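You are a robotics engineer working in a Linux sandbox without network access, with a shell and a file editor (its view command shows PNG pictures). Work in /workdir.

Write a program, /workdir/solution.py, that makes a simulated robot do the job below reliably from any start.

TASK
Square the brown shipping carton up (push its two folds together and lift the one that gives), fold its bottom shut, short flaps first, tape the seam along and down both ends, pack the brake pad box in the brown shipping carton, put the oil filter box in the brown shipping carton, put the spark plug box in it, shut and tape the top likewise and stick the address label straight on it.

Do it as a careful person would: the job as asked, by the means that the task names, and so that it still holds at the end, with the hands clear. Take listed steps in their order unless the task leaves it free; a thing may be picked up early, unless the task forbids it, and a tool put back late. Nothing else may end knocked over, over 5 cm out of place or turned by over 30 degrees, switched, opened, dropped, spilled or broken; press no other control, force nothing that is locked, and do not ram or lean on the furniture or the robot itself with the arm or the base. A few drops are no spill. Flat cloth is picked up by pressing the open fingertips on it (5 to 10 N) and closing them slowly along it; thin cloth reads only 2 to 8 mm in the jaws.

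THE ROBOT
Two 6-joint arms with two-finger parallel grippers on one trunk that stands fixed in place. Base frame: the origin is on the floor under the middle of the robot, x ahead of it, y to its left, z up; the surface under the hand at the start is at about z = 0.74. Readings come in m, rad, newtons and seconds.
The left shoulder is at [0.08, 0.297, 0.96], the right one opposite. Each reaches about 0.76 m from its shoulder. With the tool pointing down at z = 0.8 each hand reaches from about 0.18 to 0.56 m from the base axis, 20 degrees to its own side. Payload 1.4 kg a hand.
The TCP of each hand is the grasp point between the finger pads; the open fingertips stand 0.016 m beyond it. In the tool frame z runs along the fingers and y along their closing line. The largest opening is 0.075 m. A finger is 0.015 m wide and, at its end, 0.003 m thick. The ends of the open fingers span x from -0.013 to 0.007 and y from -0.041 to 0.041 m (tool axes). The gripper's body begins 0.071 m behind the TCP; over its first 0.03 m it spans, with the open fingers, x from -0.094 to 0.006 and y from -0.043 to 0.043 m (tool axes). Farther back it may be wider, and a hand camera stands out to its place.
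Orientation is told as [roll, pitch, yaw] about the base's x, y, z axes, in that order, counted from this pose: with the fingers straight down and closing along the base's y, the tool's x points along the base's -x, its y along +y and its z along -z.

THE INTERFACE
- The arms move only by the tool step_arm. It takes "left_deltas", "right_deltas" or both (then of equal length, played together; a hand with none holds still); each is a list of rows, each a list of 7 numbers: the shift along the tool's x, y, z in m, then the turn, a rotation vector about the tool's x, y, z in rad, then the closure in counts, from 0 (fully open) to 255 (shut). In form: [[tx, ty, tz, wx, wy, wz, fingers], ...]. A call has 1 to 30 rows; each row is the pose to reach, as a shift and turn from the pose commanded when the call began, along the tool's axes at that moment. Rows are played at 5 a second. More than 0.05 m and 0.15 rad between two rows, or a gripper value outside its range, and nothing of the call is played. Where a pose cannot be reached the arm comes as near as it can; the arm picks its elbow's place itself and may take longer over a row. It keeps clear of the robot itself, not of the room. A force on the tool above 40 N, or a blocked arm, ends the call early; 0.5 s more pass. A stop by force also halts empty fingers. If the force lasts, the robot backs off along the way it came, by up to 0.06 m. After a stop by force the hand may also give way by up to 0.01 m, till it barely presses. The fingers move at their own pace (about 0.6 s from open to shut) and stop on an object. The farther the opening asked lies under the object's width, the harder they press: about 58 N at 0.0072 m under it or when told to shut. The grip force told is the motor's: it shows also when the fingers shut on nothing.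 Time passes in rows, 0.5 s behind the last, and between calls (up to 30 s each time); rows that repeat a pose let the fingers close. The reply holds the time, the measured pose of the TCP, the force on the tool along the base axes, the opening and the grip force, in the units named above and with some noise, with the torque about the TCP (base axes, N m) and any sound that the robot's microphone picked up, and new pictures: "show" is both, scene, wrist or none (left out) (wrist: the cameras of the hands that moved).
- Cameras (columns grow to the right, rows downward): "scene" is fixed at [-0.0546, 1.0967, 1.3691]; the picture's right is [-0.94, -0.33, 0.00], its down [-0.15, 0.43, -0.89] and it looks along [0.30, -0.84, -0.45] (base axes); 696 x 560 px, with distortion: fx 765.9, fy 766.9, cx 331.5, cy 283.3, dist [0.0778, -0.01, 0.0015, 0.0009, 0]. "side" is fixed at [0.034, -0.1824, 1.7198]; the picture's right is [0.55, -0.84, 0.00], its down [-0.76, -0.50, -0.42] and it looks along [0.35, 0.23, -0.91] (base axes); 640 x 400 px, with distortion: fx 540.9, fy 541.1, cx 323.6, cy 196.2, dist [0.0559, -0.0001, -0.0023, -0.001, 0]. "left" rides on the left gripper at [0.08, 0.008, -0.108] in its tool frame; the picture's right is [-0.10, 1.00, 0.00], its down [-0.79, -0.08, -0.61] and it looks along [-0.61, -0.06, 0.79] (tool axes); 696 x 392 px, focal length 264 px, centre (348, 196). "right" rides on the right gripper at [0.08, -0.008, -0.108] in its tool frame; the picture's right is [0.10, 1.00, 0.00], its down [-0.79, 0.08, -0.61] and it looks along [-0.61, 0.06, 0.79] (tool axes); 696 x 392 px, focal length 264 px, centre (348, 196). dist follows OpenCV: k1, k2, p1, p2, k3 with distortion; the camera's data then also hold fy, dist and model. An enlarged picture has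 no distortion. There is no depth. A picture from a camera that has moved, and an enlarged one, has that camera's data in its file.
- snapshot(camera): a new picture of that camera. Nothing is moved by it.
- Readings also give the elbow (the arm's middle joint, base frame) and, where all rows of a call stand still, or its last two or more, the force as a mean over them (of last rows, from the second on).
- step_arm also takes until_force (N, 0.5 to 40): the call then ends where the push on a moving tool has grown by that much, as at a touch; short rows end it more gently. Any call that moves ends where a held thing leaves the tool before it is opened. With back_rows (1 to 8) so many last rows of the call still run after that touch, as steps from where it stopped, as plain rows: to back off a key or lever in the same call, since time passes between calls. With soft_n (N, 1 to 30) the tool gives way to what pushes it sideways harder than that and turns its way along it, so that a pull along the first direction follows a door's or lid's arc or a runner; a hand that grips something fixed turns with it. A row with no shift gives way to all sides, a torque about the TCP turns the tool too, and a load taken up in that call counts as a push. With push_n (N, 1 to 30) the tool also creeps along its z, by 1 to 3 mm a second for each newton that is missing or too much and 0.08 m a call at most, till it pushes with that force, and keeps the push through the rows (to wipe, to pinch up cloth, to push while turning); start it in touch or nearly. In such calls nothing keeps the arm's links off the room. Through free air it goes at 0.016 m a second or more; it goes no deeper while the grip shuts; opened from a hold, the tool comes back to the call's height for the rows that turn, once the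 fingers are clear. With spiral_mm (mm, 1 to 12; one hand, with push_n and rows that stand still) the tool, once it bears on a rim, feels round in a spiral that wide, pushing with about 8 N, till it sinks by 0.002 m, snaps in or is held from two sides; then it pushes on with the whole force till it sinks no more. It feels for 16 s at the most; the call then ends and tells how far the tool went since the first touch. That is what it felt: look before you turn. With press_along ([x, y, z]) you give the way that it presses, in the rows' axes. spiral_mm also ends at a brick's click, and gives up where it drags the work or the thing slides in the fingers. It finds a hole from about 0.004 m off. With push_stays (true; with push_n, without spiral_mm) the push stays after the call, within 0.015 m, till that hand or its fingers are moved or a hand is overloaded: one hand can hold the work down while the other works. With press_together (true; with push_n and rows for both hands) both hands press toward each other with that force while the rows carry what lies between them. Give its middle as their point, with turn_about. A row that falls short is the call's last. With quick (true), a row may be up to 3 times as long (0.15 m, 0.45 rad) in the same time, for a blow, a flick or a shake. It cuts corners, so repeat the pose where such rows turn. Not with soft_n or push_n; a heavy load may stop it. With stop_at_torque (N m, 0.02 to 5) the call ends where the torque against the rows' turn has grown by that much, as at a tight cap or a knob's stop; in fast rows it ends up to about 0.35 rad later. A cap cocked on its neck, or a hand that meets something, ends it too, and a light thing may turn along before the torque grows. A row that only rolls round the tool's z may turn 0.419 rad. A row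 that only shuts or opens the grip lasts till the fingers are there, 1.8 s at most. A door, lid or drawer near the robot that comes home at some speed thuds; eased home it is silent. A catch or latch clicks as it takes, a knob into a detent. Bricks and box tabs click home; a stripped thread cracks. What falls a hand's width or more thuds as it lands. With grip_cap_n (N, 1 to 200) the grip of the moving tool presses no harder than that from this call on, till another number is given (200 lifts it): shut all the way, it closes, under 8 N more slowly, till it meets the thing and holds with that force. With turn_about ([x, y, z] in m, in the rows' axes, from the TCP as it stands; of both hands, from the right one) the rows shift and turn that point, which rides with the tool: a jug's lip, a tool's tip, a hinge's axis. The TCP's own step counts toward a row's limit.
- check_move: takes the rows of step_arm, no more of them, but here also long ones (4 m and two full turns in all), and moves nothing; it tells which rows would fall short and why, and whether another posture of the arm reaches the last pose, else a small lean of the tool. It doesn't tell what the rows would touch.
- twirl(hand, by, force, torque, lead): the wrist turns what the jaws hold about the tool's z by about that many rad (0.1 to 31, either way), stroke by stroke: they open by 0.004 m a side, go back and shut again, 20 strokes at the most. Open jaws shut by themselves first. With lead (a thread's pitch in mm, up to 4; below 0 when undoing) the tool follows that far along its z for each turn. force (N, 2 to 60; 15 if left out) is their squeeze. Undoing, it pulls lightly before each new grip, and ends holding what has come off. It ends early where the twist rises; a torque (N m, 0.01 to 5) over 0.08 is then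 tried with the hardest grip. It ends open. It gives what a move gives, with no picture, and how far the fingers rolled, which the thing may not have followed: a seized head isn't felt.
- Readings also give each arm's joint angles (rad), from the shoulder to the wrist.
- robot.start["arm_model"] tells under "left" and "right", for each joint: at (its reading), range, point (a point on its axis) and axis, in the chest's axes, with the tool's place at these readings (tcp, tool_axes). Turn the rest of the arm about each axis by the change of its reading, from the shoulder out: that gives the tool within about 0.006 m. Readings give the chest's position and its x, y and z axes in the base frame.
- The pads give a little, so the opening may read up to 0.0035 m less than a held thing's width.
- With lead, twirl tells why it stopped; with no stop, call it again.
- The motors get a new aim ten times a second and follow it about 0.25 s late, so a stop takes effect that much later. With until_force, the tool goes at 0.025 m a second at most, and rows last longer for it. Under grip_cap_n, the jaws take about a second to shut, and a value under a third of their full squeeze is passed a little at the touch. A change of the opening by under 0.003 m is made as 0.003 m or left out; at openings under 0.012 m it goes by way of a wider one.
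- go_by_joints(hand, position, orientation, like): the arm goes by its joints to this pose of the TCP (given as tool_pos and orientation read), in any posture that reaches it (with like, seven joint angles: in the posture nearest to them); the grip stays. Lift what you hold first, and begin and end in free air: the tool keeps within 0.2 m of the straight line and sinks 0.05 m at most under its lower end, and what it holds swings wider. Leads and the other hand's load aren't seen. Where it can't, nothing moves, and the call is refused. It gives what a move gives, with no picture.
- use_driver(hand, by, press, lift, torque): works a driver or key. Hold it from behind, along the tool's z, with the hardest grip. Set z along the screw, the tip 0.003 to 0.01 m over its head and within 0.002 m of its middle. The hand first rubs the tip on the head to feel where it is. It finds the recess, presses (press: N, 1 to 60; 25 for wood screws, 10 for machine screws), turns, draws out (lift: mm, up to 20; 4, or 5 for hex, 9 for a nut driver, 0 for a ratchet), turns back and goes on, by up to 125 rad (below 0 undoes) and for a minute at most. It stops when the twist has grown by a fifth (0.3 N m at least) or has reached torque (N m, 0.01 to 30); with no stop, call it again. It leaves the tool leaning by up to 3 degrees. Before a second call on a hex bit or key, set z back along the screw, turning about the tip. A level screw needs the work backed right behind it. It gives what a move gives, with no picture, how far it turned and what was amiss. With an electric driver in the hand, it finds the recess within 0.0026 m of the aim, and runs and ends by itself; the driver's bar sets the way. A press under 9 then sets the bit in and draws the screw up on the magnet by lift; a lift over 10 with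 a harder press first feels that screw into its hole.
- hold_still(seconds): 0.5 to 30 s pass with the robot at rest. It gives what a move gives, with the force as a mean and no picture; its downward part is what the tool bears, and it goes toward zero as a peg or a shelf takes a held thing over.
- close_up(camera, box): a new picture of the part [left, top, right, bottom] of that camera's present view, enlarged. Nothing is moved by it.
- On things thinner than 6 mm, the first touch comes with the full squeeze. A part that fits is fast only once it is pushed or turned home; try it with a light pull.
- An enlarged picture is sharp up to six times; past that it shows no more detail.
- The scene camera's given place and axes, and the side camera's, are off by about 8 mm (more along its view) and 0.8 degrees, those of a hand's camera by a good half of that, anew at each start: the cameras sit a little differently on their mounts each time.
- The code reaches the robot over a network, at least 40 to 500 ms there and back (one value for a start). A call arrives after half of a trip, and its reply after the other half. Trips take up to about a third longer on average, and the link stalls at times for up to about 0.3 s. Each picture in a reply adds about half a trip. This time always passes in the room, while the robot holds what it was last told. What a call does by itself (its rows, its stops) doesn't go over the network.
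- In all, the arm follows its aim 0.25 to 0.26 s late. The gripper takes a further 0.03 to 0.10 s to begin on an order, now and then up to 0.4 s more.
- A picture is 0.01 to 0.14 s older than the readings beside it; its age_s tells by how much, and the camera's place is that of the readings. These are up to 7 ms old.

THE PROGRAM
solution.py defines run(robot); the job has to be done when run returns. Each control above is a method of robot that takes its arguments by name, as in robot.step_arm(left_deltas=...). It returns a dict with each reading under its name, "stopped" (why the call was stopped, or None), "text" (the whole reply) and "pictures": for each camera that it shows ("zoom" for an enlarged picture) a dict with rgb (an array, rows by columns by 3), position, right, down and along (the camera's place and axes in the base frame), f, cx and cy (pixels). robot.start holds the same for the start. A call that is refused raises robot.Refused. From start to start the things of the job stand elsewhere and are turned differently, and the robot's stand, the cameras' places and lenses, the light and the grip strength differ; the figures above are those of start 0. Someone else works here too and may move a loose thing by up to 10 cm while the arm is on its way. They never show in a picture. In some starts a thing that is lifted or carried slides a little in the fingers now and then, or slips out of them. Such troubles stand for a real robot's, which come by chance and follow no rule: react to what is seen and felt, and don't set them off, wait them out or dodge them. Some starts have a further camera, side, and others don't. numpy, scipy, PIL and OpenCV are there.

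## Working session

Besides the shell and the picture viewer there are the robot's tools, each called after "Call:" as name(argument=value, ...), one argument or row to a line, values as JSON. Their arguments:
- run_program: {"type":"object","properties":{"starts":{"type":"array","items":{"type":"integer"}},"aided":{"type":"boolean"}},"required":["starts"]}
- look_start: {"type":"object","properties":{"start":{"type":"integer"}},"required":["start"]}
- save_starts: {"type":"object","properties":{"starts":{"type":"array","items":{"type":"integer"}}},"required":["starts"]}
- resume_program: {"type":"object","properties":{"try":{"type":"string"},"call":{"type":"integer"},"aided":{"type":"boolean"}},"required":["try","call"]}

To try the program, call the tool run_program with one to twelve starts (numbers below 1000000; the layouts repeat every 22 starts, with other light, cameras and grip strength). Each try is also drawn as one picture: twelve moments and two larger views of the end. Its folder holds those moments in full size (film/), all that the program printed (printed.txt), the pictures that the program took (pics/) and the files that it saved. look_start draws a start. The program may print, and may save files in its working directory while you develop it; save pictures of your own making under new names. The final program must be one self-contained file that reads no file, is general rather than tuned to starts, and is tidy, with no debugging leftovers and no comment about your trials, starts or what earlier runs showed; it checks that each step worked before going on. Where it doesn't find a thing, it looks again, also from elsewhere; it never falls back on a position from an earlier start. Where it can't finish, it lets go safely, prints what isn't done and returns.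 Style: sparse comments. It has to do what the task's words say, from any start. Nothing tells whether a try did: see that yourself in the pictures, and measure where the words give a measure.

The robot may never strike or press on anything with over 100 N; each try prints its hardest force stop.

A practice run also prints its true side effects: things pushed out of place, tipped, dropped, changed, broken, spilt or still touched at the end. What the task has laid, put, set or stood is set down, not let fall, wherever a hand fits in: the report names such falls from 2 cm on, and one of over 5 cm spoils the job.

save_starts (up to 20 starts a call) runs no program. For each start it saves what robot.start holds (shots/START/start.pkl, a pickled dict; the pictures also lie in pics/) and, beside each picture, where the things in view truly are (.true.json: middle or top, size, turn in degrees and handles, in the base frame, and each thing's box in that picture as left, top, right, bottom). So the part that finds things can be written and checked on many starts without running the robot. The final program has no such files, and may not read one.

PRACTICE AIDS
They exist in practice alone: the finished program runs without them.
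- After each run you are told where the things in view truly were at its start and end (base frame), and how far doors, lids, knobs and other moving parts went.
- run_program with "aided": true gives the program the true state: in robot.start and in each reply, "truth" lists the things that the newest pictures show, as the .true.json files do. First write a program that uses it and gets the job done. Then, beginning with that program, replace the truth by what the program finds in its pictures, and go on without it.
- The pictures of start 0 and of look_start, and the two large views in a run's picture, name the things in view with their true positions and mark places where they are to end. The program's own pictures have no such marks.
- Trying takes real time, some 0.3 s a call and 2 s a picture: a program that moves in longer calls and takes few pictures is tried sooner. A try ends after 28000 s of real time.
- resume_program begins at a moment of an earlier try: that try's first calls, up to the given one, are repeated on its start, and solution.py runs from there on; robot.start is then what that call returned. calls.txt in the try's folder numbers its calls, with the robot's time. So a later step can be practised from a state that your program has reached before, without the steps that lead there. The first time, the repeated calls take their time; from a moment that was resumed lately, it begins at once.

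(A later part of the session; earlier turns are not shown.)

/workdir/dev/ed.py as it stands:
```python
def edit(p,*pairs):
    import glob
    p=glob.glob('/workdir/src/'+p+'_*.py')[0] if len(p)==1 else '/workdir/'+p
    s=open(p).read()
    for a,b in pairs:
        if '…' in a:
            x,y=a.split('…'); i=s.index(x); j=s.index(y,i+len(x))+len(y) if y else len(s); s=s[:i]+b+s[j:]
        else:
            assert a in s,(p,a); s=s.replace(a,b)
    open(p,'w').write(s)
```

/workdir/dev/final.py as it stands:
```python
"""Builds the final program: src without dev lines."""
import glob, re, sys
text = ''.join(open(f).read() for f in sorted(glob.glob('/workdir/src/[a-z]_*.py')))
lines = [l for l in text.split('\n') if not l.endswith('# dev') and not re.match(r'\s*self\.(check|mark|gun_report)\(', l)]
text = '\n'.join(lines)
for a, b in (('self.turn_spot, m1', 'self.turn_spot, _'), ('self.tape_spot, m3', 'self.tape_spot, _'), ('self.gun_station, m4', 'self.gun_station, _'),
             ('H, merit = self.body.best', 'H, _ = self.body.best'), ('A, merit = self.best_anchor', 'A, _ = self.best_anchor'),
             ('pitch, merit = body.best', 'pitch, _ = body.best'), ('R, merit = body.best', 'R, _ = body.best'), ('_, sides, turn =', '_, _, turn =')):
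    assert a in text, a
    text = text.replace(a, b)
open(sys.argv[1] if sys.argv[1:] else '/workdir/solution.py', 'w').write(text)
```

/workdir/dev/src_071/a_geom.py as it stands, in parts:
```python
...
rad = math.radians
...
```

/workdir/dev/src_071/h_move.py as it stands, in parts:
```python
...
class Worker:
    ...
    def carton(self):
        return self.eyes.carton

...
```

```bash
cd /workdir/dev && cat > /tmp/x.py <<'EOF'
from ed import edit
edit('y',
('def achieve(self, what, done, act, tries=3):','def achieve(self, what, done, act, tries=5):'),
('self.carton.angle > rad(74), act, 7)','self.carton.angle > rad(74), act, 12)'),
('self.achieve(what, done, act, 4)','self.achieve(what, done, act)'),
('in self.taped, act, 5)','in self.taped, act)'))
EOF
python3 - < /tmp/x.py; cd ..; sed -n '/def fold_short/,/def spread_short/p' src/i_fold.py; cat src/k_pack.py | sed -n '85,130p'; grep -n "MARK.*fold the short\|MARK .*_fold" runs/070_start47/out.txt | head
```

```text
    def fold_short(self, deepest):
        """Both hands fold the short flaps in, past level by as much as they will spring back."""
        body, L = self.body, self.carton.level()
        start = min(*self.carton.short_flaps(), 80)
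        self.approach("carton", **{side: self.on_short_flap(L, side, rad(start - 22)) for side in SIDES}, grip=FISTS)
        self.sweep(L, start - 15, 90, speed=0.07)
        self.sweep(L, 90, deepest, speed=0.06)
        force = 2.5
        for _ in range(4):
            inward = {side: -L[:3, :3] @ vec(0, SIGN[side] * math.cos(rad(deepest)), math.sin(rad(deepest))) for side in SIDES}
            body.move(push={side: force * inward[side] for side in SIDES}, hold=4)
            short = np.mean([(apply(arm.aim, TIP) - arm.tip) @ inward[side] for side, arm in body.arm.items()])
            force = np.clip(force + 250 * short, 0, 9)
            self.check(f'folded {short:.4f} {force:.1f}')
        for side, arm in body.arm.items():
            _, y, z = apply(inv(L), arm.tip)
            self.carton.fold(min(90, 0.61 * deg(math.atan2(LENGTH / 2 - SIGN[side] * y, z - HINGE[side]) + 0.07)), side)
        print('expected', self.carton.short_flaps())  # dev
        self.sweep(L, deepest, 120, speed=0.1, push=SLACK)
        self.sweep(L, 120, 30, speed=0.12)
        self.check('back')

    def spread_short(self):
        for merit, H, skew in sorted(plans, key=lambda plan: -plan[0])[:12]:
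            if merit > best[1] + 0.05:
                P, merit = choose(goals, lambda P: merits(P @ H), merit)
                best = max(best, ((H, skew, P), merit), key=lambda plan: plan[1])
        return best

    def shift_box(self, side, name, H, skew, P):
        print('shift', name, side, skew, P[:3, 3])  # dev
        self.pick(side, name, H, skew)
        self.put_on_table(side, name, P)

    def put_on_table(self, side, name, P):
        self.body.go(**{side: shifted(P @ self.H, 0.05 * UP)})
        self.set_down(side, name, P @ self.H)
        self.eyes.put(name, P)
        self.eyes.look(name)

    def inside(self, name):
        """Whether the box has left the table and the hand, and the last pictures show its colour in the carton."""
        floor = np.mgrid[-0.07:0.071:0.005, -0.1:0.101:0.005, 0:1].reshape(3, -1).T + (GOODS[name][2] - HINGE["left"]) * UP
        shown = self.eyes.showing(apply(self.carton.level(), floor), COLOURS[self.eyes.things[name].prisms[0].colour])
        share = (shown.filled(0) > 0.6).sum() * 0.005 ** 2 / GOODS[name][:2].prod()
        print('inside', name, share, shown.mask.mean())  # dev
        return name not in (*self.eyes.placed, self.body.left.load) and share > 0.15

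    def lowered(self, L, name, share, height):
        """The left hand with a box at this height over the carton's floor, and by this share of the way out to its side."""
        across, along, _, _ = self.PLACES[name]
        R = leaning(rz(rad(-90)), vec(-1, 0, 0), share * across * 5)
        return eased("left", L @ pose((share * across, (0.82 + 0.18 * share) * along, height - HINGE["left"]), R) @ self.packing_grasps(name)[0])

    def pack(self, name):
        body = self.body
        if body.left.load != name:
            self.pick("left", name, max(self.packing_grasps(name), key=lambda H: self.ease("left", name, self.eyes.pose(name) @ H)))
        self.approach("carton", left=self.lowered(self.carton.level(), name, 0.2, 0.2))
        at = functools.partial(self.lowered, self.carton.level(), name)
        body.move(left=[at(0.2, 0.14), at(0.2, 0.085)], speed=0.08)
        body.move(left=at(1, 0.055), speed=0.05, hold=1)
        body.settle("left")
        self.check('inside')
        self.set_down("left", name, at(1, 0))
        body.move(left=[at(0.2, height) for height in (0.085, 0.14, 0.2)], speed=0.1)
        self.check('packed')
133:MARK 11_fold 344 t 520.2
156:MARK 14_fold 385 t 584.9
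170:MARK 16_fold 407 t 616.6
299:MARK 31_fold 674 t 1078.8
322:MARK 34_fold 713 t 1141.1
335:MARK 36_fold 735 t 1173.2
```

```bash
cd /workdir/dev && cat > /tmp/x.py <<'EOF'
from ed import edit
edit('y',('self.achieve(what, done, act)','self.achieve(what, done, act, 4)'))
EOF
python3 - < /tmp/x.py; cd ..; python3 dev/final.py; python3 -c "import solution"; python3 dev/lint.py; diff dev/solution_071.py solution.py; cp solution.py dev/solution_072.py
```

```text
max line 166 []
2257c2257
<     def achieve(self, what, done, act, tries=3):
---
>     def achieve(self, what, done, act, tries=5):
2304c2304
<         self.achieve("square the carton", lambda: self.carton.angle > rad(74), act, 7)
---
>         self.achieve("square the carton", lambda: self.carton.angle > rad(74), act, 12)
2345c2345
<         self.achieve("tape the seam", lambda: self.carton.upper_end() in self.taped, act, 5)
---
>         self.achieve("tape the seam", lambda: self.carton.upper_end() in self.taped, act)
```

Call:
run_program(
  starts=[2224,2225,2226,2227,2228,2229,2230,2231,2232,2233,2234,2235],
)

```text
start 2224: the program ran to its end; ended at 1168 s after 836 calls; force stops 0; side effects: none; picture: runs/072_start2224/film.png
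truly, at the start (base frame, m): brown shipping carton middle [0.502, 0.044, 0.742], turned -92.0 degrees; brake pad box middle [0.478, 0.267, 0.754], turned 5.0 degrees; brown shipping carton inside top [0.457, 0.046, 0.818], turned -92.0 degrees; oil filter box middle [0.681, 0.178, 0.761], turned -159.0 degrees; spark plug box middle [0.401, 0.404, 0.752], turned -125.0 degrees; address label middle [0.585, -0.314, 0.815], turned -92.0 degrees; brown shipping carton back bottom flap middle [0.408, -0.103, 0.751], turned to 0.0 degrees (shut 90.0, open 0.0); brown shipping carton right bottom flap middle [0.411, -0.133, 0.744], turned to -0.0 degrees (shut 90.0, open 0.0); brown shipping carton left bottom flap middle [0.418, 0.077, 0.748], turned to 0.0 degrees (shut 90.0, open 0.0); brown shipping carton back wall middle [0.497, -0.106, 0.751], turned to 178.0 degrees (shut 90.0, open 0.0); brown shipping carton front bottom flap middle [0.413, 0.047, 0.742], turned to 0.0 degrees (shut 90.0, open 0.0); brown shipping carton left wall middle [0.502, 0.074, 0.748], turned to 2.0 degrees (shut 90.0, open 0.0); brown shipping carton back top flap middle [0.585, -0.109, 0.751], turned to 0.0 degrees (shut 90.0, open 0.0); brown shipping carton left top flap middle [0.587, 0.071, 0.748], turned to 0.0 degrees (shut 90.0, open 0.0); brown shipping carton front top flap middle [0.59, 0.041, 0.742], turned to 0.0 degrees (shut 90.0, open 0.0); label feeder middle [0.611, -0.315, 0.777], turned -92.0 degrees
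truly, at the end (base frame, m): brown shipping carton middle [0.494, 0.02, 0.792], turned -91.0 degrees; address label middle [0.389, 0.022, 0.845], turned 0.0 degrees; brown shipping carton left wall middle [0.419, 0.126, 0.792], turned to 87.6 degrees (shut 90.0, open 0.0); brown shipping carton left top flap middle [0.42, 0.087, 0.839], turned to 90.0 degrees (shut 90.0, open 0.0); red tape gun middle [0.517, -0.438, 0.769], turned -3.0 degrees; brown shipping carton back top flap middle [0.378, 0.017, 0.843], turned to 90.3 degrees (shut 90.0, open 0.0); brown shipping carton left bottom flap middle [0.42, 0.087, 0.745], turned to 89.7 degrees (shut 90.0, open 0.0); brown shipping carton right wall middle [0.415, -0.088, 0.792], turned to 87.6 degrees (shut 90.0, open 0.0); label feeder middle [0.611, -0.315, 0.777], turned -92.0 degrees; brown shipping carton back wall middle [0.34, 0.018, 0.792], turned to 92.4 degrees (shut 90.0, open 0.0); brown shipping carton right top flap middle [0.414, -0.05, 0.839], turned to 90.0 degrees (shut 90.0, open 0.0); brown shipping carton front top flap middle [0.456, 0.021, 0.843], turned to 90.2 degrees (shut 90.0, open 0.0); brown shipping carton back bottom flap middle [0.378, 0.017, 0.742], turned to 90.0 degrees (shut 90.0, open 0.0)
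truly, parts that move: brown shipping carton back bottom flap turns from 90 (shut) to 0 (open) degrees: 0 at the start, 0 to 90.3 on the way, 90 at the end; brown shipping carton right bottom flap turns from 90 (shut) to 0 (open) degrees: -0 at the start, -0 to 147.4 on the way, 89.7 at the end; brown shipping carton left bottom flap turns from 90 (shut) to 0 (open) degrees: 0 at the start, 0 to 153.6 on the way, 89.7 at the end; brown shipping carton back wall turns from 90 (shut) to 0 (open) degrees: 178 at the start, 45 to 178 on the way, 92.4 at the end; brown shipping carton front bottom flap turns from 90 (shut) to 0 (open) degrees: 0 at the start, 0 to 90.3 on the way, 90 at the end; brown shipping carton left wall turns from 90 (shut) to 0 (open) degrees: 2 at the start, 2 to 135 on the way, 87.6 at the end; brown shipping carton back top flap turns from 90 (shut) to 0 (open) degrees: 0 at the start, -0.4 to 90.3 on the way, 90.3 at the end; brown shipping carton left top flap turns from 90 (shut) to 0 (open) degrees: 0 at the start, -40.8 to 146.3 on the way, 90 at the end
The carton is packed, taped and labelled.

start 2225: the program ran to its end; ended at 1370 s after 872 calls; force stops 0; side effects: none; picture: runs/072_start2225/film.png
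truly, at the start (base frame, m): brown shipping carton middle [0.423, -0.062, 0.742], turned -97.0 degrees; brake pad box middle [0.496, 0.211, 0.754], turned 80.0 degrees; brown shipping carton inside top [0.379, -0.057, 0.818], turned -97.0 degrees; oil filter box middle [0.519, 0.075, 0.761], turned 72.0 degrees; spark plug box middle [0.404, 0.26, 0.752], turned -132.0 degrees; address label middle [0.475, -0.426, 0.815], turned -97.0 degrees; brown shipping carton back bottom flap middle [0.317, -0.2, 0.751], turned to 0.0 degrees (shut 90.0, open 0.0); brown shipping carton back wall middle [0.405, -0.211, 0.751], turned to 178.0 degrees (shut 90.0, open 0.0); brown shipping carton back top flap middle [0.493, -0.222, 0.751], turned to 0.0 degrees (shut 90.0, open 0.0); brown shipping carton front bottom flap middle [0.335, -0.051, 0.742], turned to 0.0 degrees (shut 90.0, open 0.0); brown shipping carton left bottom flap middle [0.343, -0.022, 0.748], turned to 0.0 degrees (shut 90.0, open 0.0); brown shipping carton left wall middle [0.427, -0.032, 0.748], turned to 2.0 degrees (shut 90.0, open 0.0); brown shipping carton front top flap middle [0.511, -0.073, 0.742], turned to 0.0 degrees (shut 90.0, open 0.0); brown shipping carton left top flap middle [0.511, -0.043, 0.748], turned to 0.0 degrees (shut 90.0, open 0.0); label feeder middle [0.5, -0.429, 0.777], turned -97.0 degrees; red tape gun middle [0.398, -0.542, 0.769], turned -7.0 degrees
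truly, at the end (base frame, m): brown shipping carton middle [0.466, 0.017, 0.792], turned -93.0 degrees; address label middle [0.36, 0.022, 0.845], turned -4.0 degrees; red tape gun middle [0.394, -0.543, 0.769], turned -7.0 degrees; label feeder middle [0.5, -0.429, 0.777], turned -97.0 degrees; brown shipping carton left wall middle [0.395, 0.125, 0.792], turned to 87.4 degrees (shut 90.0, open 0.0); brown shipping carton left top flap middle [0.395, 0.087, 0.839], turned to 90.0 degrees (shut 90.0, open 0.0); brown shipping carton back top flap middle [0.351, 0.017, 0.843], turned to 90.3 degrees (shut 90.0, open 0.0); brown shipping carton right wall middle [0.383, -0.088, 0.792], turned to 87.4 degrees (shut 90.0, open 0.0); brown shipping carton right top flap middle [0.384, -0.05, 0.839], turned to 90.0 degrees (shut 90.0, open 0.0); brown shipping carton front top flap middle [0.428, 0.02, 0.843], turned to 90.2 degrees (shut 90.0, open 0.0); brown shipping carton back wall middle [0.313, 0.02, 0.792], turned to 92.6 degrees (shut 90.0, open 0.0)
truly, parts that move: brown shipping carton back bottom flap turns from 90 (shut) to 0 (open) degrees: 0 at the start, -0.8 to 90.3 on the way, 90 at the end; brown shipping carton back wall turns from 90 (shut) to 0 (open) degrees: 178 at the start, 45 to 178 on the way, 92.6 at the end; brown shipping carton back top flap turns from 90 (shut) to 0 (open) degrees: 0 at the start, -0.1 to 90.3 on the way, 90.3 at the end; brown shipping carton front bottom flap turns from 90 (shut) to 0 (open) degrees: 0 at the start, -1.2 to 90.3 on the way, 90 at the end; brown shipping carton left bottom flap turns from 90 (shut) to 0 (open) degrees: 0 at the start, 0 to 152.6 on the way, 89.7 at the end; brown shipping carton left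 wall turns from 90 (shut) to 0 (open) degrees: 2 at the start, 2 to 135 on the way, 87.4 at the end; brown shipping carton front top flap turns from 90 (shut) to 0 (open) degrees: 0 at the start, -9.3 to 90.3 on the way, 90.2 at the end; brown shipping carton left top flap turns from 90 (shut) to 0 (open) degrees: 0 at the start, -48.6 to 146.2 on the way, 90 at the end
The carton is packed, taped and labelled.

start 2226: the program ran to its end; ended at 1213 s after 817 calls; force stops 0; side effects: none; picture: runs/072_start2226/film.png
truly, at the start (base frame, m): brown shipping carton middle [0.481, 0.116, 0.742], turned -101.0 degrees; brake pad box middle [0.375, 0.45, 0.754], turned 37.0 degrees; brown shipping carton inside top [0.437, 0.125, 0.818], turned -101.0 degrees; oil filter box middle [0.456, 0.333, 0.761], turned -177.0 degrees; spark plug box middle [0.308, 0.228, 0.752], turned -133.0 degrees; address label middle [0.419, -0.251, 0.815], turned -82.0 degrees; brown shipping carton back bottom flap middle [0.365, -0.014, 0.751], turned to 0.0 degrees (shut 90.0, open 0.0); brown shipping carton left bottom flap middle [0.403, 0.162, 0.748], turned to 0.0 degrees (shut 90.0, open 0.0); brown shipping carton front bottom flap middle [0.393, 0.133, 0.742], turned to 0.0 degrees (shut 90.0, open 0.0); brown shipping carton back wall middle [0.453, -0.031, 0.751], turned to 178.0 degrees (shut 90.0, open 0.0); brown shipping carton left wall middle [0.486, 0.146, 0.748], turned to 2.0 degrees (shut 90.0, open 0.0); label feeder middle [0.445, -0.248, 0.777], turned -82.0 degrees; brown shipping carton back top flap middle [0.54, -0.048, 0.751], turned to 0.0 degrees (shut 90.0, open 0.0); brown shipping carton left top flap middle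 [0.57, 0.13, 0.748], turned to 0.0 degrees (shut 90.0, open 0.0); brown shipping carton front top flap middle [0.568, 0.1, 0.742], turned to 0.0 degrees (shut 90.0, open 0.0)
truly, at the end (base frame, m): brown shipping carton middle [0.464, 0.02, 0.792], turned -92.0 degrees; address label middle [0.363, 0.024, 0.845], turned -2.0 degrees; label feeder middle [0.444, -0.248, 0.777], turned -82.0 degrees; brown shipping carton left wall middle [0.391, 0.126, 0.792], turned to 87.7 degrees (shut 90.0, open 0.0); brown shipping carton left top flap middle [0.391, 0.088, 0.839], turned to 90.0 degrees (shut 90.0, open 0.0); red tape gun middle [0.537, -0.487, 0.769], turned 13.0 degrees; brown shipping carton back top flap middle [0.349, 0.018, 0.843], turned to 90.3 degrees (shut 90.0, open 0.0); brown shipping carton right wall middle [0.384, -0.087, 0.792], turned to 87.7 degrees (shut 90.0, open 0.0); brown shipping carton right top flap middle [0.384, -0.049, 0.839], turned to 90.0 degrees (shut 90.0, open 0.0); brown shipping carton front top flap middle [0.426, 0.021, 0.843], turned to 90.2 degrees (shut 90.0, open 0.0); brown shipping carton back wall middle [0.311, 0.019, 0.792], turned to 92.3 degrees (shut 90.0, open 0.0); brown shipping carton front bottom flap middle [0.426, 0.021, 0.742], turned to 90.0 degrees (shut 90.0, open 0.0)
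truly, parts that move: brown shipping carton back bottom flap turns from 90 (shut) to 0 (open) degrees: 0 at the start, 0 to 90.3 on the way, 90 at the end; brown shipping carton left bottom flap turns from 90 (shut) to 0 (open) degrees: 0 at the start, 0 to 150.1 on the way, 89.7 at the end; brown shipping carton front bottom flap turns from 90 (shut) to 0 (open) degrees: 0 at the start, 0 to 90.3 on the way, 90 at the end; brown shipping carton back wall turns from 90 (shut) to 0 (open) degrees: 178 at the start, 45 to 178 on the way, 92.3 at the end; brown shipping carton left wall turns from 90 (shut) to 0 (open) degrees: 2 at the start, 2 to 135 on the way, 87.7 at the end; brown shipping carton back top flap turns from 90 (shut) to 0 (open) degrees: 0 at the start, 0 to 90.3 on the way, 90.3 at the end; brown shipping carton left top flap turns from 90 (shut) to 0 (open) degrees: 0 at the start, -49.6 to 146.2 on the way, 90 at the end; brown shipping carton front top flap turns from 90 (shut) to 0 (open) degrees: 0 at the start, -8.6 to 90.3 on the way, 90.2 at the end
The carton is packed, taped and labelled.

start 2227: the program ran to its end; ended at 1165 s after 883 calls; force stops 0; side effects: none; picture: runs/072_start2227/film.png
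truly, at the start (base frame, m): brown shipping carton middle [0.378, 0.035, 0.742], turned -83.0 degrees; brake pad box middle [0.407, 0.219, 0.754], turned 141.0 degrees; brown shipping carton inside top [0.334, 0.029, 0.818], turned -83.0 degrees; oil filter box middle [0.606, 0.286, 0.761], turned 99.0 degrees; spark plug box middle [0.267, 0.338, 0.752], turned 69.0 degrees; address label middle [0.509, -0.316, 0.815], turned -98.0 degrees; red tape gun middle [0.417, -0.488, 0.769], turned -4.0 degrees; brown shipping carton left wall middle [0.374, 0.065, 0.748], turned to 2.0 degrees (shut 90.0, open 0.0); brown shipping carton left bottom flap middle [0.29, 0.054, 0.748], turned to 0.0 degrees (shut 90.0, open 0.0); brown shipping carton left top flap middle [0.458, 0.076, 0.748], turned to 0.0 degrees (shut 90.0, open 0.0); brown shipping carton front bottom flap middle [0.29, 0.023, 0.742], turned to 0.0 degrees (shut 90.0, open 0.0); label feeder middle [0.534, -0.319, 0.777], turned -98.0 degrees; brown shipping carton front top flap middle [0.466, 0.046, 0.742], turned to 0.0 degrees (shut 90.0, open 0.0); brown shipping carton right bottom flap middle [0.317, -0.155, 0.744], turned to -0.0 degrees (shut 90.0, open 0.0); brown shipping carton back wall middle [0.397, -0.114, 0.751], turned to 178.0 degrees (shut 90.0, open 0.0); brown shipping carton right wall middle [0.401, -0.144, 0.744], turned to 2.0 degrees (shut 90.0, open 0.0)
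truly, at the end (base frame, m): brown shipping carton middle [0.465, 0.023, 0.792], turned -90.0 degrees; address label middle [0.361, 0.025, 0.845], turned 0.0 degrees; red tape gun middle [0.418, -0.489, 0.769], turned -4.0 degrees; brown shipping carton left wall middle [0.388, 0.127, 0.792], turned to 87.7 degrees (shut 90.0, open 0.0); brown shipping carton left top flap middle [0.389, 0.089, 0.839], turned to 89.9 degrees (shut 90.0, open 0.0); label feeder middle [0.534, -0.319, 0.777], turned -98.0 degrees; brown shipping carton back top flap middle [0.349, 0.018, 0.843], turned to 90.2 degrees (shut 90.0, open 0.0); brown shipping carton right wall middle [0.388, -0.086, 0.792], turned to 87.7 degrees (shut 90.0, open 0.0); brown shipping carton front top flap middle [0.427, 0.023, 0.843], turned to 90.2 degrees (shut 90.0, open 0.0); brown shipping carton right top flap middle [0.386, -0.048, 0.839], turned to 89.9 degrees (shut 90.0, open 0.0); brown shipping carton back wall middle [0.311, 0.018, 0.792], turned to 92.3 degrees (shut 90.0, open 0.0)
truly, parts that move: brown shipping carton left wall turns from 90 (shut) to 0 (open) degrees: 2 at the start, 2 to 135 on the way, 87.7 at the end; brown shipping carton left bottom flap turns from 90 (shut) to 0 (open) degrees: 0 at the start, 0 to 152.4 on the way, 89.7 at the end; brown shipping carton left top flap turns from 90 (shut) to 0 (open) degrees: 0 at the start, -50.6 to 146.2 on the way, 89.9 at the end; brown shipping carton front bottom flap turns from 90 (shut) to 0 (open) degrees: 0 at the start, 0 to 90.3 on the way, 90 at the end; brown shipping carton front top flap turns from 90 (shut) to 0 (open) degrees: 0 at the start, -7.1 to 90.3 on the way, 90.2 at the end; brown shipping carton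 right bottom flap turns from 90 (shut) to 0 (open) degrees: -0 at the start, -0 to 152.2 on the way, 89.7 at the end; brown shipping carton back wall turns from 90 (shut) to 0 (open) degrees: 178 at the start, 45 to 178 on the way, 92.3 at the end; brown shipping carton right wall turns from 90 (shut) to 0 (open) degrees: 2 at the start, 2 to 135 on the way, 87.7 at the end
the oil filter box has moved
The carton is packed, taped and labelled.

start 2228: the program ran to its end; ended at 1468 s after 981 calls; force stops 0; side effects: none; picture: runs/072_start2228/film.png
truly, at the start (base frame, m): brown shipping carton middle [0.489, -0.065, 0.742], turned -60.0 degrees; brake pad box middle [0.539, 0.133, 0.754], turned -6.0 degrees; brown shipping carton inside top [0.451, -0.088, 0.818], turned -60.0 degrees; oil filter box middle [0.556, 0.274, 0.761], turned 97.0 degrees; spark plug box middle [0.425, 0.194, 0.752], turned 113.0 degrees; address label middle [0.695, -0.322, 0.815], turned -84.0 degrees; brown shipping carton left bottom flap middle [0.401, -0.082, 0.748], turned to 0.0 degrees (shut 90.0, open 0.0); brown shipping carton front bottom flap middle [0.413, -0.11, 0.742], turned to 0.0 degrees (shut 90.0, open 0.0); brown shipping carton left wall middle [0.474, -0.039, 0.748], turned to 2.0 degrees (shut 90.0, open 0.0); brown shipping carton back bottom flap middle [0.489, -0.239, 0.751], turned to 0.0 degrees (shut 90.0, open 0.0); brown shipping carton right bottom flap middle [0.507, -0.263, 0.744], turned to -0.0 degrees (shut 90.0, open 0.0); brown shipping carton back wall middle [0.565, -0.194, 0.751], turned to 178.0 degrees (shut 90.0, open 0.0); brown shipping carton left top flap middle [0.547, 0.004, 0.748], turned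 to 0.0 degrees (shut 90.0, open 0.0); brown shipping carton front top flap middle [0.566, -0.02, 0.742], turned to 0.0 degrees (shut 90.0, open 0.0); brown shipping carton right wall middle [0.581, -0.22, 0.744], turned to 2.0 degrees (shut 90.0, open 0.0); brown shipping carton back top flap middle [0.642, -0.149, 0.751], turned to 0.0 degrees (shut 90.0, open 0.0)
truly, at the end (base frame, m): brown shipping carton middle [0.537, 0.018, 0.792], turned -91.0 degrees; address label middle [0.439, 0.018, 0.845], turned -1.0 degrees; brown shipping carton left wall middle [0.462, 0.124, 0.792], turned to 87.8 degrees (shut 90.0, open 0.0); brown shipping carton left top flap middle [0.463, 0.085, 0.839], turned to 90.0 degrees (shut 90.0, open 0.0); brown shipping carton back top flap middle [0.422, 0.015, 0.843], turned to 90.3 degrees (shut 90.0, open 0.0); brown shipping carton right wall middle [0.459, -0.09, 0.792], turned to 87.8 degrees (shut 90.0, open 0.0); brown shipping carton back wall middle [0.384, 0.015, 0.792], turned to 92.2 degrees (shut 90.0, open 0.0); red tape gun middle [0.599, -0.507, 0.769], turned -1.0 degrees; brown shipping carton right top flap middle [0.458, -0.052, 0.839], turned to 90.0 degrees (shut 90.0, open 0.0); brown shipping carton front top flap middle [0.499, 0.019, 0.843], turned to 90.2 degrees (shut 90.0, open 0.0); brown shipping carton back bottom flap middle [0.422, 0.015, 0.742], turned to 90.0 degrees (shut 90.0, open 0.0)
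truly, parts that move: brown shipping carton left bottom flap turns from 90 (shut) to 0 (open) degrees: 0 at the start, 0 to 154.4 on the way, 89.7 at the end; brown shipping carton front bottom flap turns from 90 (shut) to 0 (open) degrees: 0 at the start, 0 to 90.3 on the way, 90 at the end; brown shipping carton left wall turns from 90 (shut) to 0 (open) degrees: 2 at the start, 2 to 135 on the way, 87.8 at the end; brown shipping carton back bottom flap turns from 90 (shut) to 0 (open) degrees: 0 at the start, 0 to 90.3 on the way, 90 at the end; brown shipping carton right bottom flap turns from 90 (shut) to 0 (open) degrees: -0 at the start, -0 to 150.6 on the way, 89.7 at the end; brown shipping carton back wall turns from 90 (shut) to 0 (open) degrees: 178 at the start, 45 to 178 on the way, 92.2 at the end; brown shipping carton left top flap turns from 90 (shut) to 0 (open) degrees: 0 at the start, -36.2 to 146.2 on the way, 90 at the end; brown shipping carton front top flap turns from 90 (shut) to 0 (open) degrees: 0 at the start, -4.1 to 90.3 on the way, 90.2 at the end
trying to square the carton: the fingers have slipped off the fold
trying to square the carton: the fingers have slipped off the fold
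the carton has moved
The carton is packed, taped and labelled.

start 2229: the program ran to its end; ended at 1138 s after 840 calls; force stops 0; side effects: none; picture: runs/072_start2229/film.png
truly, at the start (base frame, m): brown shipping carton middle [0.399, 0.037, 0.742], turned -96.0 degrees; brake pad box middle [0.581, 0.139, 0.754], turned 126.0 degrees; brown shipping carton inside top [0.355, 0.041, 0.818], turned -96.0 degrees; oil filter box middle [0.457, 0.212, 0.761], turned 88.0 degrees; spark plug box middle [0.576, 0.301, 0.752], turned -115.0 degrees; address label middle [0.486, -0.368, 0.815], turned -84.0 degrees; brown shipping carton back bottom flap middle [0.295, -0.103, 0.751], turned to 0.0 degrees (shut 90.0, open 0.0); brown shipping carton back wall middle [0.384, -0.112, 0.751], turned to 178.0 degrees (shut 90.0, open 0.0); brown shipping carton front bottom flap middle [0.311, 0.046, 0.742], turned to 0.0 degrees (shut 90.0, open 0.0); brown shipping carton back top flap middle [0.472, -0.122, 0.751], turned to 0.0 degrees (shut 90.0, open 0.0); brown shipping carton left bottom flap middle [0.318, 0.076, 0.748], turned to 0.0 degrees (shut 90.0, open 0.0); brown shipping carton left wall middle [0.402, 0.067, 0.748], turned to 2.0 degrees (shut 90.0, open 0.0); brown shipping carton front top flap middle [0.488, 0.028, 0.742], turned to 0.0 degrees (shut 90.0, open 0.0); brown shipping carton left top flap middle [0.487, 0.058, 0.748], turned to 0.0 degrees (shut 90.0, open 0.0); label feeder middle [0.512, -0.366, 0.777], turned -84.0 degrees
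truly, at the end (base frame, m): brown shipping carton middle [0.478, 0.019, 0.792], turned -92.0 degrees; address label middle [0.374, 0.023, 0.845], turned -2.0 degrees; label feeder middle [0.512, -0.366, 0.777], turned -84.0 degrees; brown shipping carton left wall middle [0.405, 0.126, 0.792], turned to 87.7 degrees (shut 90.0, open 0.0); brown shipping carton left top flap middle [0.405, 0.088, 0.839], turned to 90.0 degrees (shut 90.0, open 0.0); red tape gun middle [0.452, -0.556, 0.769], turned -24.0 degrees; brown shipping carton back top flap middle [0.363, 0.018, 0.843], turned to 90.3 degrees (shut 90.0, open 0.0); brown shipping carton right wall middle [0.397, -0.088, 0.792], turned to 87.7 degrees (shut 90.0, open 0.0); brown shipping carton right top flap middle [0.397, -0.05, 0.839], turned to 90.0 degrees (shut 90.0, open 0.0); brown shipping carton front top flap middle [0.44, 0.02, 0.843], turned to 90.2 degrees (shut 90.0, open 0.0); brown shipping carton back wall middle [0.325, 0.019, 0.792], turned to 92.3 degrees (shut 90.0, open 0.0)
truly, parts that move: brown shipping carton back bottom flap turns from 90 (shut) to 0 (open) degrees: 0 at the start, 0 to 90.3 on the way, 90 at the end; brown shipping carton back wall turns from 90 (shut) to 0 (open) degrees: 178 at the start, 45 to 178 on the way, 92.3 at the end; brown shipping carton front bottom flap turns from 90 (shut) to 0 (open) degrees: 0 at the start, 0 to 90.3 on the way, 90 at the end; brown shipping carton back top flap turns from 90 (shut) to 0 (open) degrees: 0 at the start, -0.6 to 90.3 on the way, 90.3 at the end; brown shipping carton left bottom flap turns from 90 (shut) to 0 (open) degrees: 0 at the start, 0 to 151.2 on the way, 89.7 at the end; brown shipping carton left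 wall turns from 90 (shut) to 0 (open) degrees: 2 at the start, 2 to 135 on the way, 87.7 at the end; brown shipping carton front top flap turns from 90 (shut) to 0 (open) degrees: 0 at the start, -9.1 to 90.3 on the way, 90.2 at the end; brown shipping carton left top flap turns from 90 (shut) to 0 (open) degrees: 0 at the start, -49.8 to 146.2 on the way, 90 at the end
trying to bring the goods to hand: stopped in row 3 (left hand): the held thing left the tool; the commanded pose is now the measured one
The carton is packed, taped and labelled.

start 2230: the program ran to its end; ended at 1344 s after 894 calls; force stops 0; side effects: none; picture: runs/072_start2230/film.png
truly, at the start (base frame, m): brown shipping carton middle [0.312, 0.014, 0.742], turned -76.0 degrees; brake pad box middle [0.491, 0.175, 0.754], turned 17.0 degrees; brown shipping carton inside top [0.269, 0.003, 0.818], turned -76.0 degrees; oil filter box middle [0.344, 0.378, 0.761], turned 48.0 degrees; spark plug box middle [0.307, 0.24, 0.752], turned -163.0 degrees; address label middle [0.457, -0.355, 0.815], turned -79.0 degrees; brown shipping carton back wall middle [0.349, -0.131, 0.751], turned to 178.0 degrees (shut 90.0, open 0.0); brown shipping carton back bottom flap middle [0.263, -0.153, 0.751], turned to 0.0 degrees (shut 90.0, open 0.0); brown shipping carton left top flap middle [0.387, 0.064, 0.748], turned to 0.0 degrees (shut 90.0, open 0.0); brown shipping carton back top flap middle [0.435, -0.109, 0.751], turned to 0.0 degrees (shut 90.0, open 0.0); brown shipping carton left wall middle [0.304, 0.043, 0.748], turned to 2.0 degrees (shut 90.0, open 0.0); brown shipping carton front bottom flap middle [0.226, -0.008, 0.742], turned to 0.0 degrees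 (shut 90.0, open 0.0); brown shipping carton left bottom flap middle [0.222, 0.022, 0.748], turned to 0.0 degrees (shut 90.0, open 0.0); brown shipping carton front top flap middle [0.398, 0.036, 0.742], turned to 0.0 degrees (shut 90.0, open 0.0); label feeder middle [0.482, -0.35, 0.777], turned -79.0 degrees; leaflet middle [0.701, -0.08, 0.873], turned -83.0 degrees
truly, at the end (base frame, m): brown shipping carton middle [0.465, 0.02, 0.792], turned -92.0 degrees; address label middle [0.363, 0.027, 0.845], turned -1.0 degrees; label feeder middle [0.482, -0.35, 0.777], turned -79.0 degrees; brown shipping carton left wall middle [0.392, 0.126, 0.792], turned to 87.6 degrees (shut 90.0, open 0.0); brown shipping carton left top flap middle [0.392, 0.088, 0.839], turned to 90.0 degrees (shut 90.0, open 0.0); red tape gun middle [0.523, -0.53, 0.769], turned 14.0 degrees; brown shipping carton back top flap middle [0.35, 0.018, 0.843], turned to 90.3 degrees (shut 90.0, open 0.0); brown shipping carton left bottom flap middle [0.392, 0.088, 0.745], turned to 89.7 degrees (shut 90.0, open 0.0); brown shipping carton right wall middle [0.385, -0.087, 0.792], turned to 87.6 degrees (shut 90.0, open 0.0); brown shipping carton front top flap middle [0.427, 0.021, 0.843], turned to 90.2 degrees (shut 90.0, open 0.0); brown shipping carton right top flap middle [0.385, -0.049, 0.839], turned to 90.0 degrees (shut 90.0, open 0.0); brown shipping carton back wall middle [0.312, 0.019, 0.792], turned to 92.4 degrees (shut 90.0, open 0.0); brown shipping carton back bottom flap middle [0.35, 0.018, 0.742], turned to 90.0 degrees (shut 90.0, open 0.0); brown shipping carton front bottom flap middle [0.427, 0.021, 0.742], turned to 90.0 degrees (shut 90.0, open 0.0)
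truly, parts that move: brown shipping carton back wall turns from 90 (shut) to 0 (open) degrees: 178 at the start, 45 to 178 on the way, 92.4 at the end; brown shipping carton back bottom flap turns from 90 (shut) to 0 (open) degrees: 0 at the start, 0 to 90.3 on the way, 90 at the end; brown shipping carton left top flap turns from 90 (shut) to 0 (open) degrees: 0 at the start, -50.9 to 146.3 on the way, 90 at the end; brown shipping carton back top flap turns from 90 (shut) to 0 (open) degrees: 0 at the start, 0 to 90.3 on the way, 90.3 at the end; brown shipping carton left wall turns from 90 (shut) to 0 (open) degrees: 2 at the start, 2 to 135 on the way, 87.6 at the end; brown shipping carton front bottom flap turns from 90 (shut) to 0 (open) degrees: 0 at the start, 0 to 90.4 on the way, 90 at the end; brown shipping carton left bottom flap turns from 90 (shut) to 0 (open) degrees: 0 at the start, 0 to 155.2 on the way, 89.7 at the end; brown shipping carton front top flap turns from 90 (shut) to 0 (open) degrees: 0 at the start, -7.8 to 90.3 on the way, 90.2 at the end
trying to square the carton: the fingers have slipped off the fold
trying to tape the seam: the tape gun is not to be seen in the hand
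The carton is packed, taped and labelled.

start 2231: the program ran to its end; ended at 1355 s after 824 calls; force stops 0; side effects: none; picture: runs/072_start2231/film.png
truly, at the start (base frame, m): brown shipping carton middle [0.376, -0.032, 0.742], turned -92.0 degrees; brake pad box middle [0.375, 0.159, 0.754], turned 140.0 degrees; brown shipping carton inside top [0.332, -0.031, 0.818], turned -92.0 degrees; oil filter box middle [0.536, 0.102, 0.761], turned 113.0 degrees; spark plug box middle [0.498, 0.316, 0.752], turned 149.0 degrees; address label middle [0.501, -0.386, 0.815], turned -91.0 degrees; brown shipping carton left bottom flap middle [0.293, 0.001, 0.748], turned to 0.0 degrees (shut 90.0, open 0.0); brown shipping carton back bottom flap middle [0.282, -0.179, 0.751], turned to 0.0 degrees (shut 90.0, open 0.0); brown shipping carton back wall middle [0.371, -0.182, 0.751], turned to 178.0 degrees (shut 90.0, open 0.0); brown shipping carton left wall middle [0.377, -0.002, 0.748], turned to 2.0 degrees (shut 90.0, open 0.0); brown shipping carton front bottom flap middle [0.288, -0.029, 0.742], turned to 0.0 degrees (shut 90.0, open 0.0); brown shipping carton back top flap middle [0.46, -0.185, 0.751], turned to 0.0 degrees (shut 90.0, open 0.0); brown shipping carton left top flap middle [0.462, -0.005, 0.748], turned to 0.0 degrees (shut 90.0, open 0.0); brown shipping carton front top flap middle [0.465, -0.035, 0.742], turned to 0.0 degrees (shut 90.0, open 0.0); label feeder middle [0.527, -0.387, 0.777], turned -91.0 degrees
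truly, at the end (base frame, m): brown shipping carton middle [0.468, 0.02, 0.792], turned -92.0 degrees; address label middle [0.364, 0.027, 0.845], turned -2.0 degrees; red tape gun middle [0.443, -0.532, 0.769], turned 1.0 degrees; label feeder middle [0.527, -0.387, 0.777], turned -91.0 degrees; brown shipping carton left wall middle [0.396, 0.127, 0.792], turned to 87.4 degrees (shut 90.0, open 0.0); brown shipping carton left top flap middle [0.396, 0.089, 0.839], turned to 90.0 degrees (shut 90.0, open 0.0); brown shipping carton back top flap middle [0.353, 0.019, 0.843], turned to 90.3 degrees (shut 90.0, open 0.0); brown shipping carton right wall middle [0.387, -0.087, 0.792], turned to 87.4 degrees (shut 90.0, open 0.0); brown shipping carton right top flap middle [0.387, -0.048, 0.839], turned to 90.0 degrees (shut 90.0, open 0.0); brown shipping carton front top flap middle [0.43, 0.022, 0.843], turned to 90.2 degrees (shut 90.0, open 0.0); brown shipping carton back wall middle [0.315, 0.02, 0.792], turned to 92.6 degrees (shut 90.0, open 0.0)
truly, parts that move: brown shipping carton left bottom flap turns from 90 (shut) to 0 (open) degrees: 0 at the start, 0 to 152.1 on the way, 89.7 at the end; brown shipping carton back bottom flap turns from 90 (shut) to 0 (open) degrees: 0 at the start, 0 to 90.3 on the way, 90 at the end; brown shipping carton back wall turns from 90 (shut) to 0 (open) degrees: 178 at the start, 45 to 178 on the way, 92.6 at the end; brown shipping carton left wall turns from 90 (shut) to 0 (open) degrees: 2 at the start, 2 to 135 on the way, 87.4 at the end; brown shipping carton front bottom flap turns from 90 (shut) to 0 (open) degrees: 0 at the start, 0 to 90.3 on the way, 90 at the end; brown shipping carton back top flap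 turns from 90 (shut) to 0 (open) degrees: 0 at the start, -0.7 to 90.3 on the way, 90.3 at the end; brown shipping carton left top flap turns from 90 (shut) to 0 (open) degrees: 0 at the start, -49.3 to 146.2 on the way, 90 at the end; brown shipping carton front top flap turns from 90 (shut) to 0 (open) degrees: 0 at the start, -9.8 to 90.3 on the way, 90.2 at the end
The carton is packed, taped and labelled.

start 2232: the program ran to its end; ended at 1260 s after 873 calls; force stops 0; side effects: none; picture: runs/072_start2232/film.png
truly, at the start (base frame, m): brown shipping carton middle [0.477, -0.066, 0.742], turned -106.0 degrees; brake pad box middle [0.477, 0.188, 0.754], turned 87.0 degrees; brown shipping carton inside top [0.434, -0.054, 0.818], turned -106.0 degrees; oil filter box middle [0.3, 0.135, 0.761], turned 54.0 degrees; spark plug box middle [0.392, 0.135, 0.752], turned 65.0 degrees; address label middle [0.47, -0.42, 0.815], turned -108.0 degrees; brown shipping carton back bottom flap middle [0.351, -0.186, 0.751], turned to 0.0 degrees (shut 90.0, open 0.0); brown shipping carton right bottom flap middle [0.346, -0.216, 0.744], turned to -0.0 degrees (shut 90.0, open 0.0); brown shipping carton left bottom flap middle [0.404, -0.014, 0.748], turned to 0.0 degrees (shut 90.0, open 0.0); brown shipping carton back wall middle [0.436, -0.21, 0.751], turned to 178.0 degrees (shut 90.0, open 0.0); brown shipping carton front bottom flap middle [0.392, -0.042, 0.742], turned to 0.0 degrees (shut 90.0, open 0.0); brown shipping carton left wall middle [0.485, -0.037, 0.748], turned to 2.0 degrees (shut 90.0, open 0.0); brown shipping carton back top flap middle [0.522, -0.235, 0.751], turned to 0.0 degrees (shut 90.0, open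 0.0); brown shipping carton front top flap middle [0.563, -0.09, 0.742], turned to 0.0 degrees (shut 90.0, open 0.0); brown shipping carton left top flap middle [0.567, -0.06, 0.748], turned to 0.0 degrees (shut 90.0, open 0.0); label feeder middle [0.494, -0.428, 0.777], turned -108.0 degrees
truly, at the end (base frame, m): brown shipping carton middle [0.468, 0.019, 0.792], turned -92.0 degrees; address label middle [0.363, 0.021, 0.845], turned -1.0 degrees; label feeder middle [0.494, -0.428, 0.777], turned -108.0 degrees; brown shipping carton left wall middle [0.394, 0.125, 0.792], turned to 87.4 degrees (shut 90.0, open 0.0); brown shipping carton left top flap middle [0.394, 0.086, 0.839], turned to 90.0 degrees (shut 90.0, open 0.0); red tape gun middle [0.473, -0.626, 0.769], turned -10.0 degrees; brown shipping carton back top flap middle [0.352, 0.016, 0.843], turned to 90.3 degrees (shut 90.0, open 0.0); brown shipping carton right wall middle [0.388, -0.089, 0.792], turned to 87.4 degrees (shut 90.0, open 0.0); brown shipping carton left bottom flap middle [0.394, 0.086, 0.745], turned to 89.7 degrees (shut 90.0, open 0.0); brown shipping carton right top flap middle [0.387, -0.051, 0.839], turned to 90.0 degrees (shut 90.0, open 0.0); brown shipping carton front top flap middle [0.429, 0.02, 0.843], turned to 90.2 degrees (shut 90.0, open 0.0); brown shipping carton back wall middle [0.314, 0.017, 0.792], turned to 92.6 degrees (shut 90.0, open 0.0); brown shipping carton back bottom flap middle [0.352, 0.016, 0.742], turned to 90.0 degrees (shut 90.0, open 0.0); brown shipping carton front bottom flap middle [0.429, 0.02, 0.742], turned to 90.0 degrees (shut 90.0, open 0.0)
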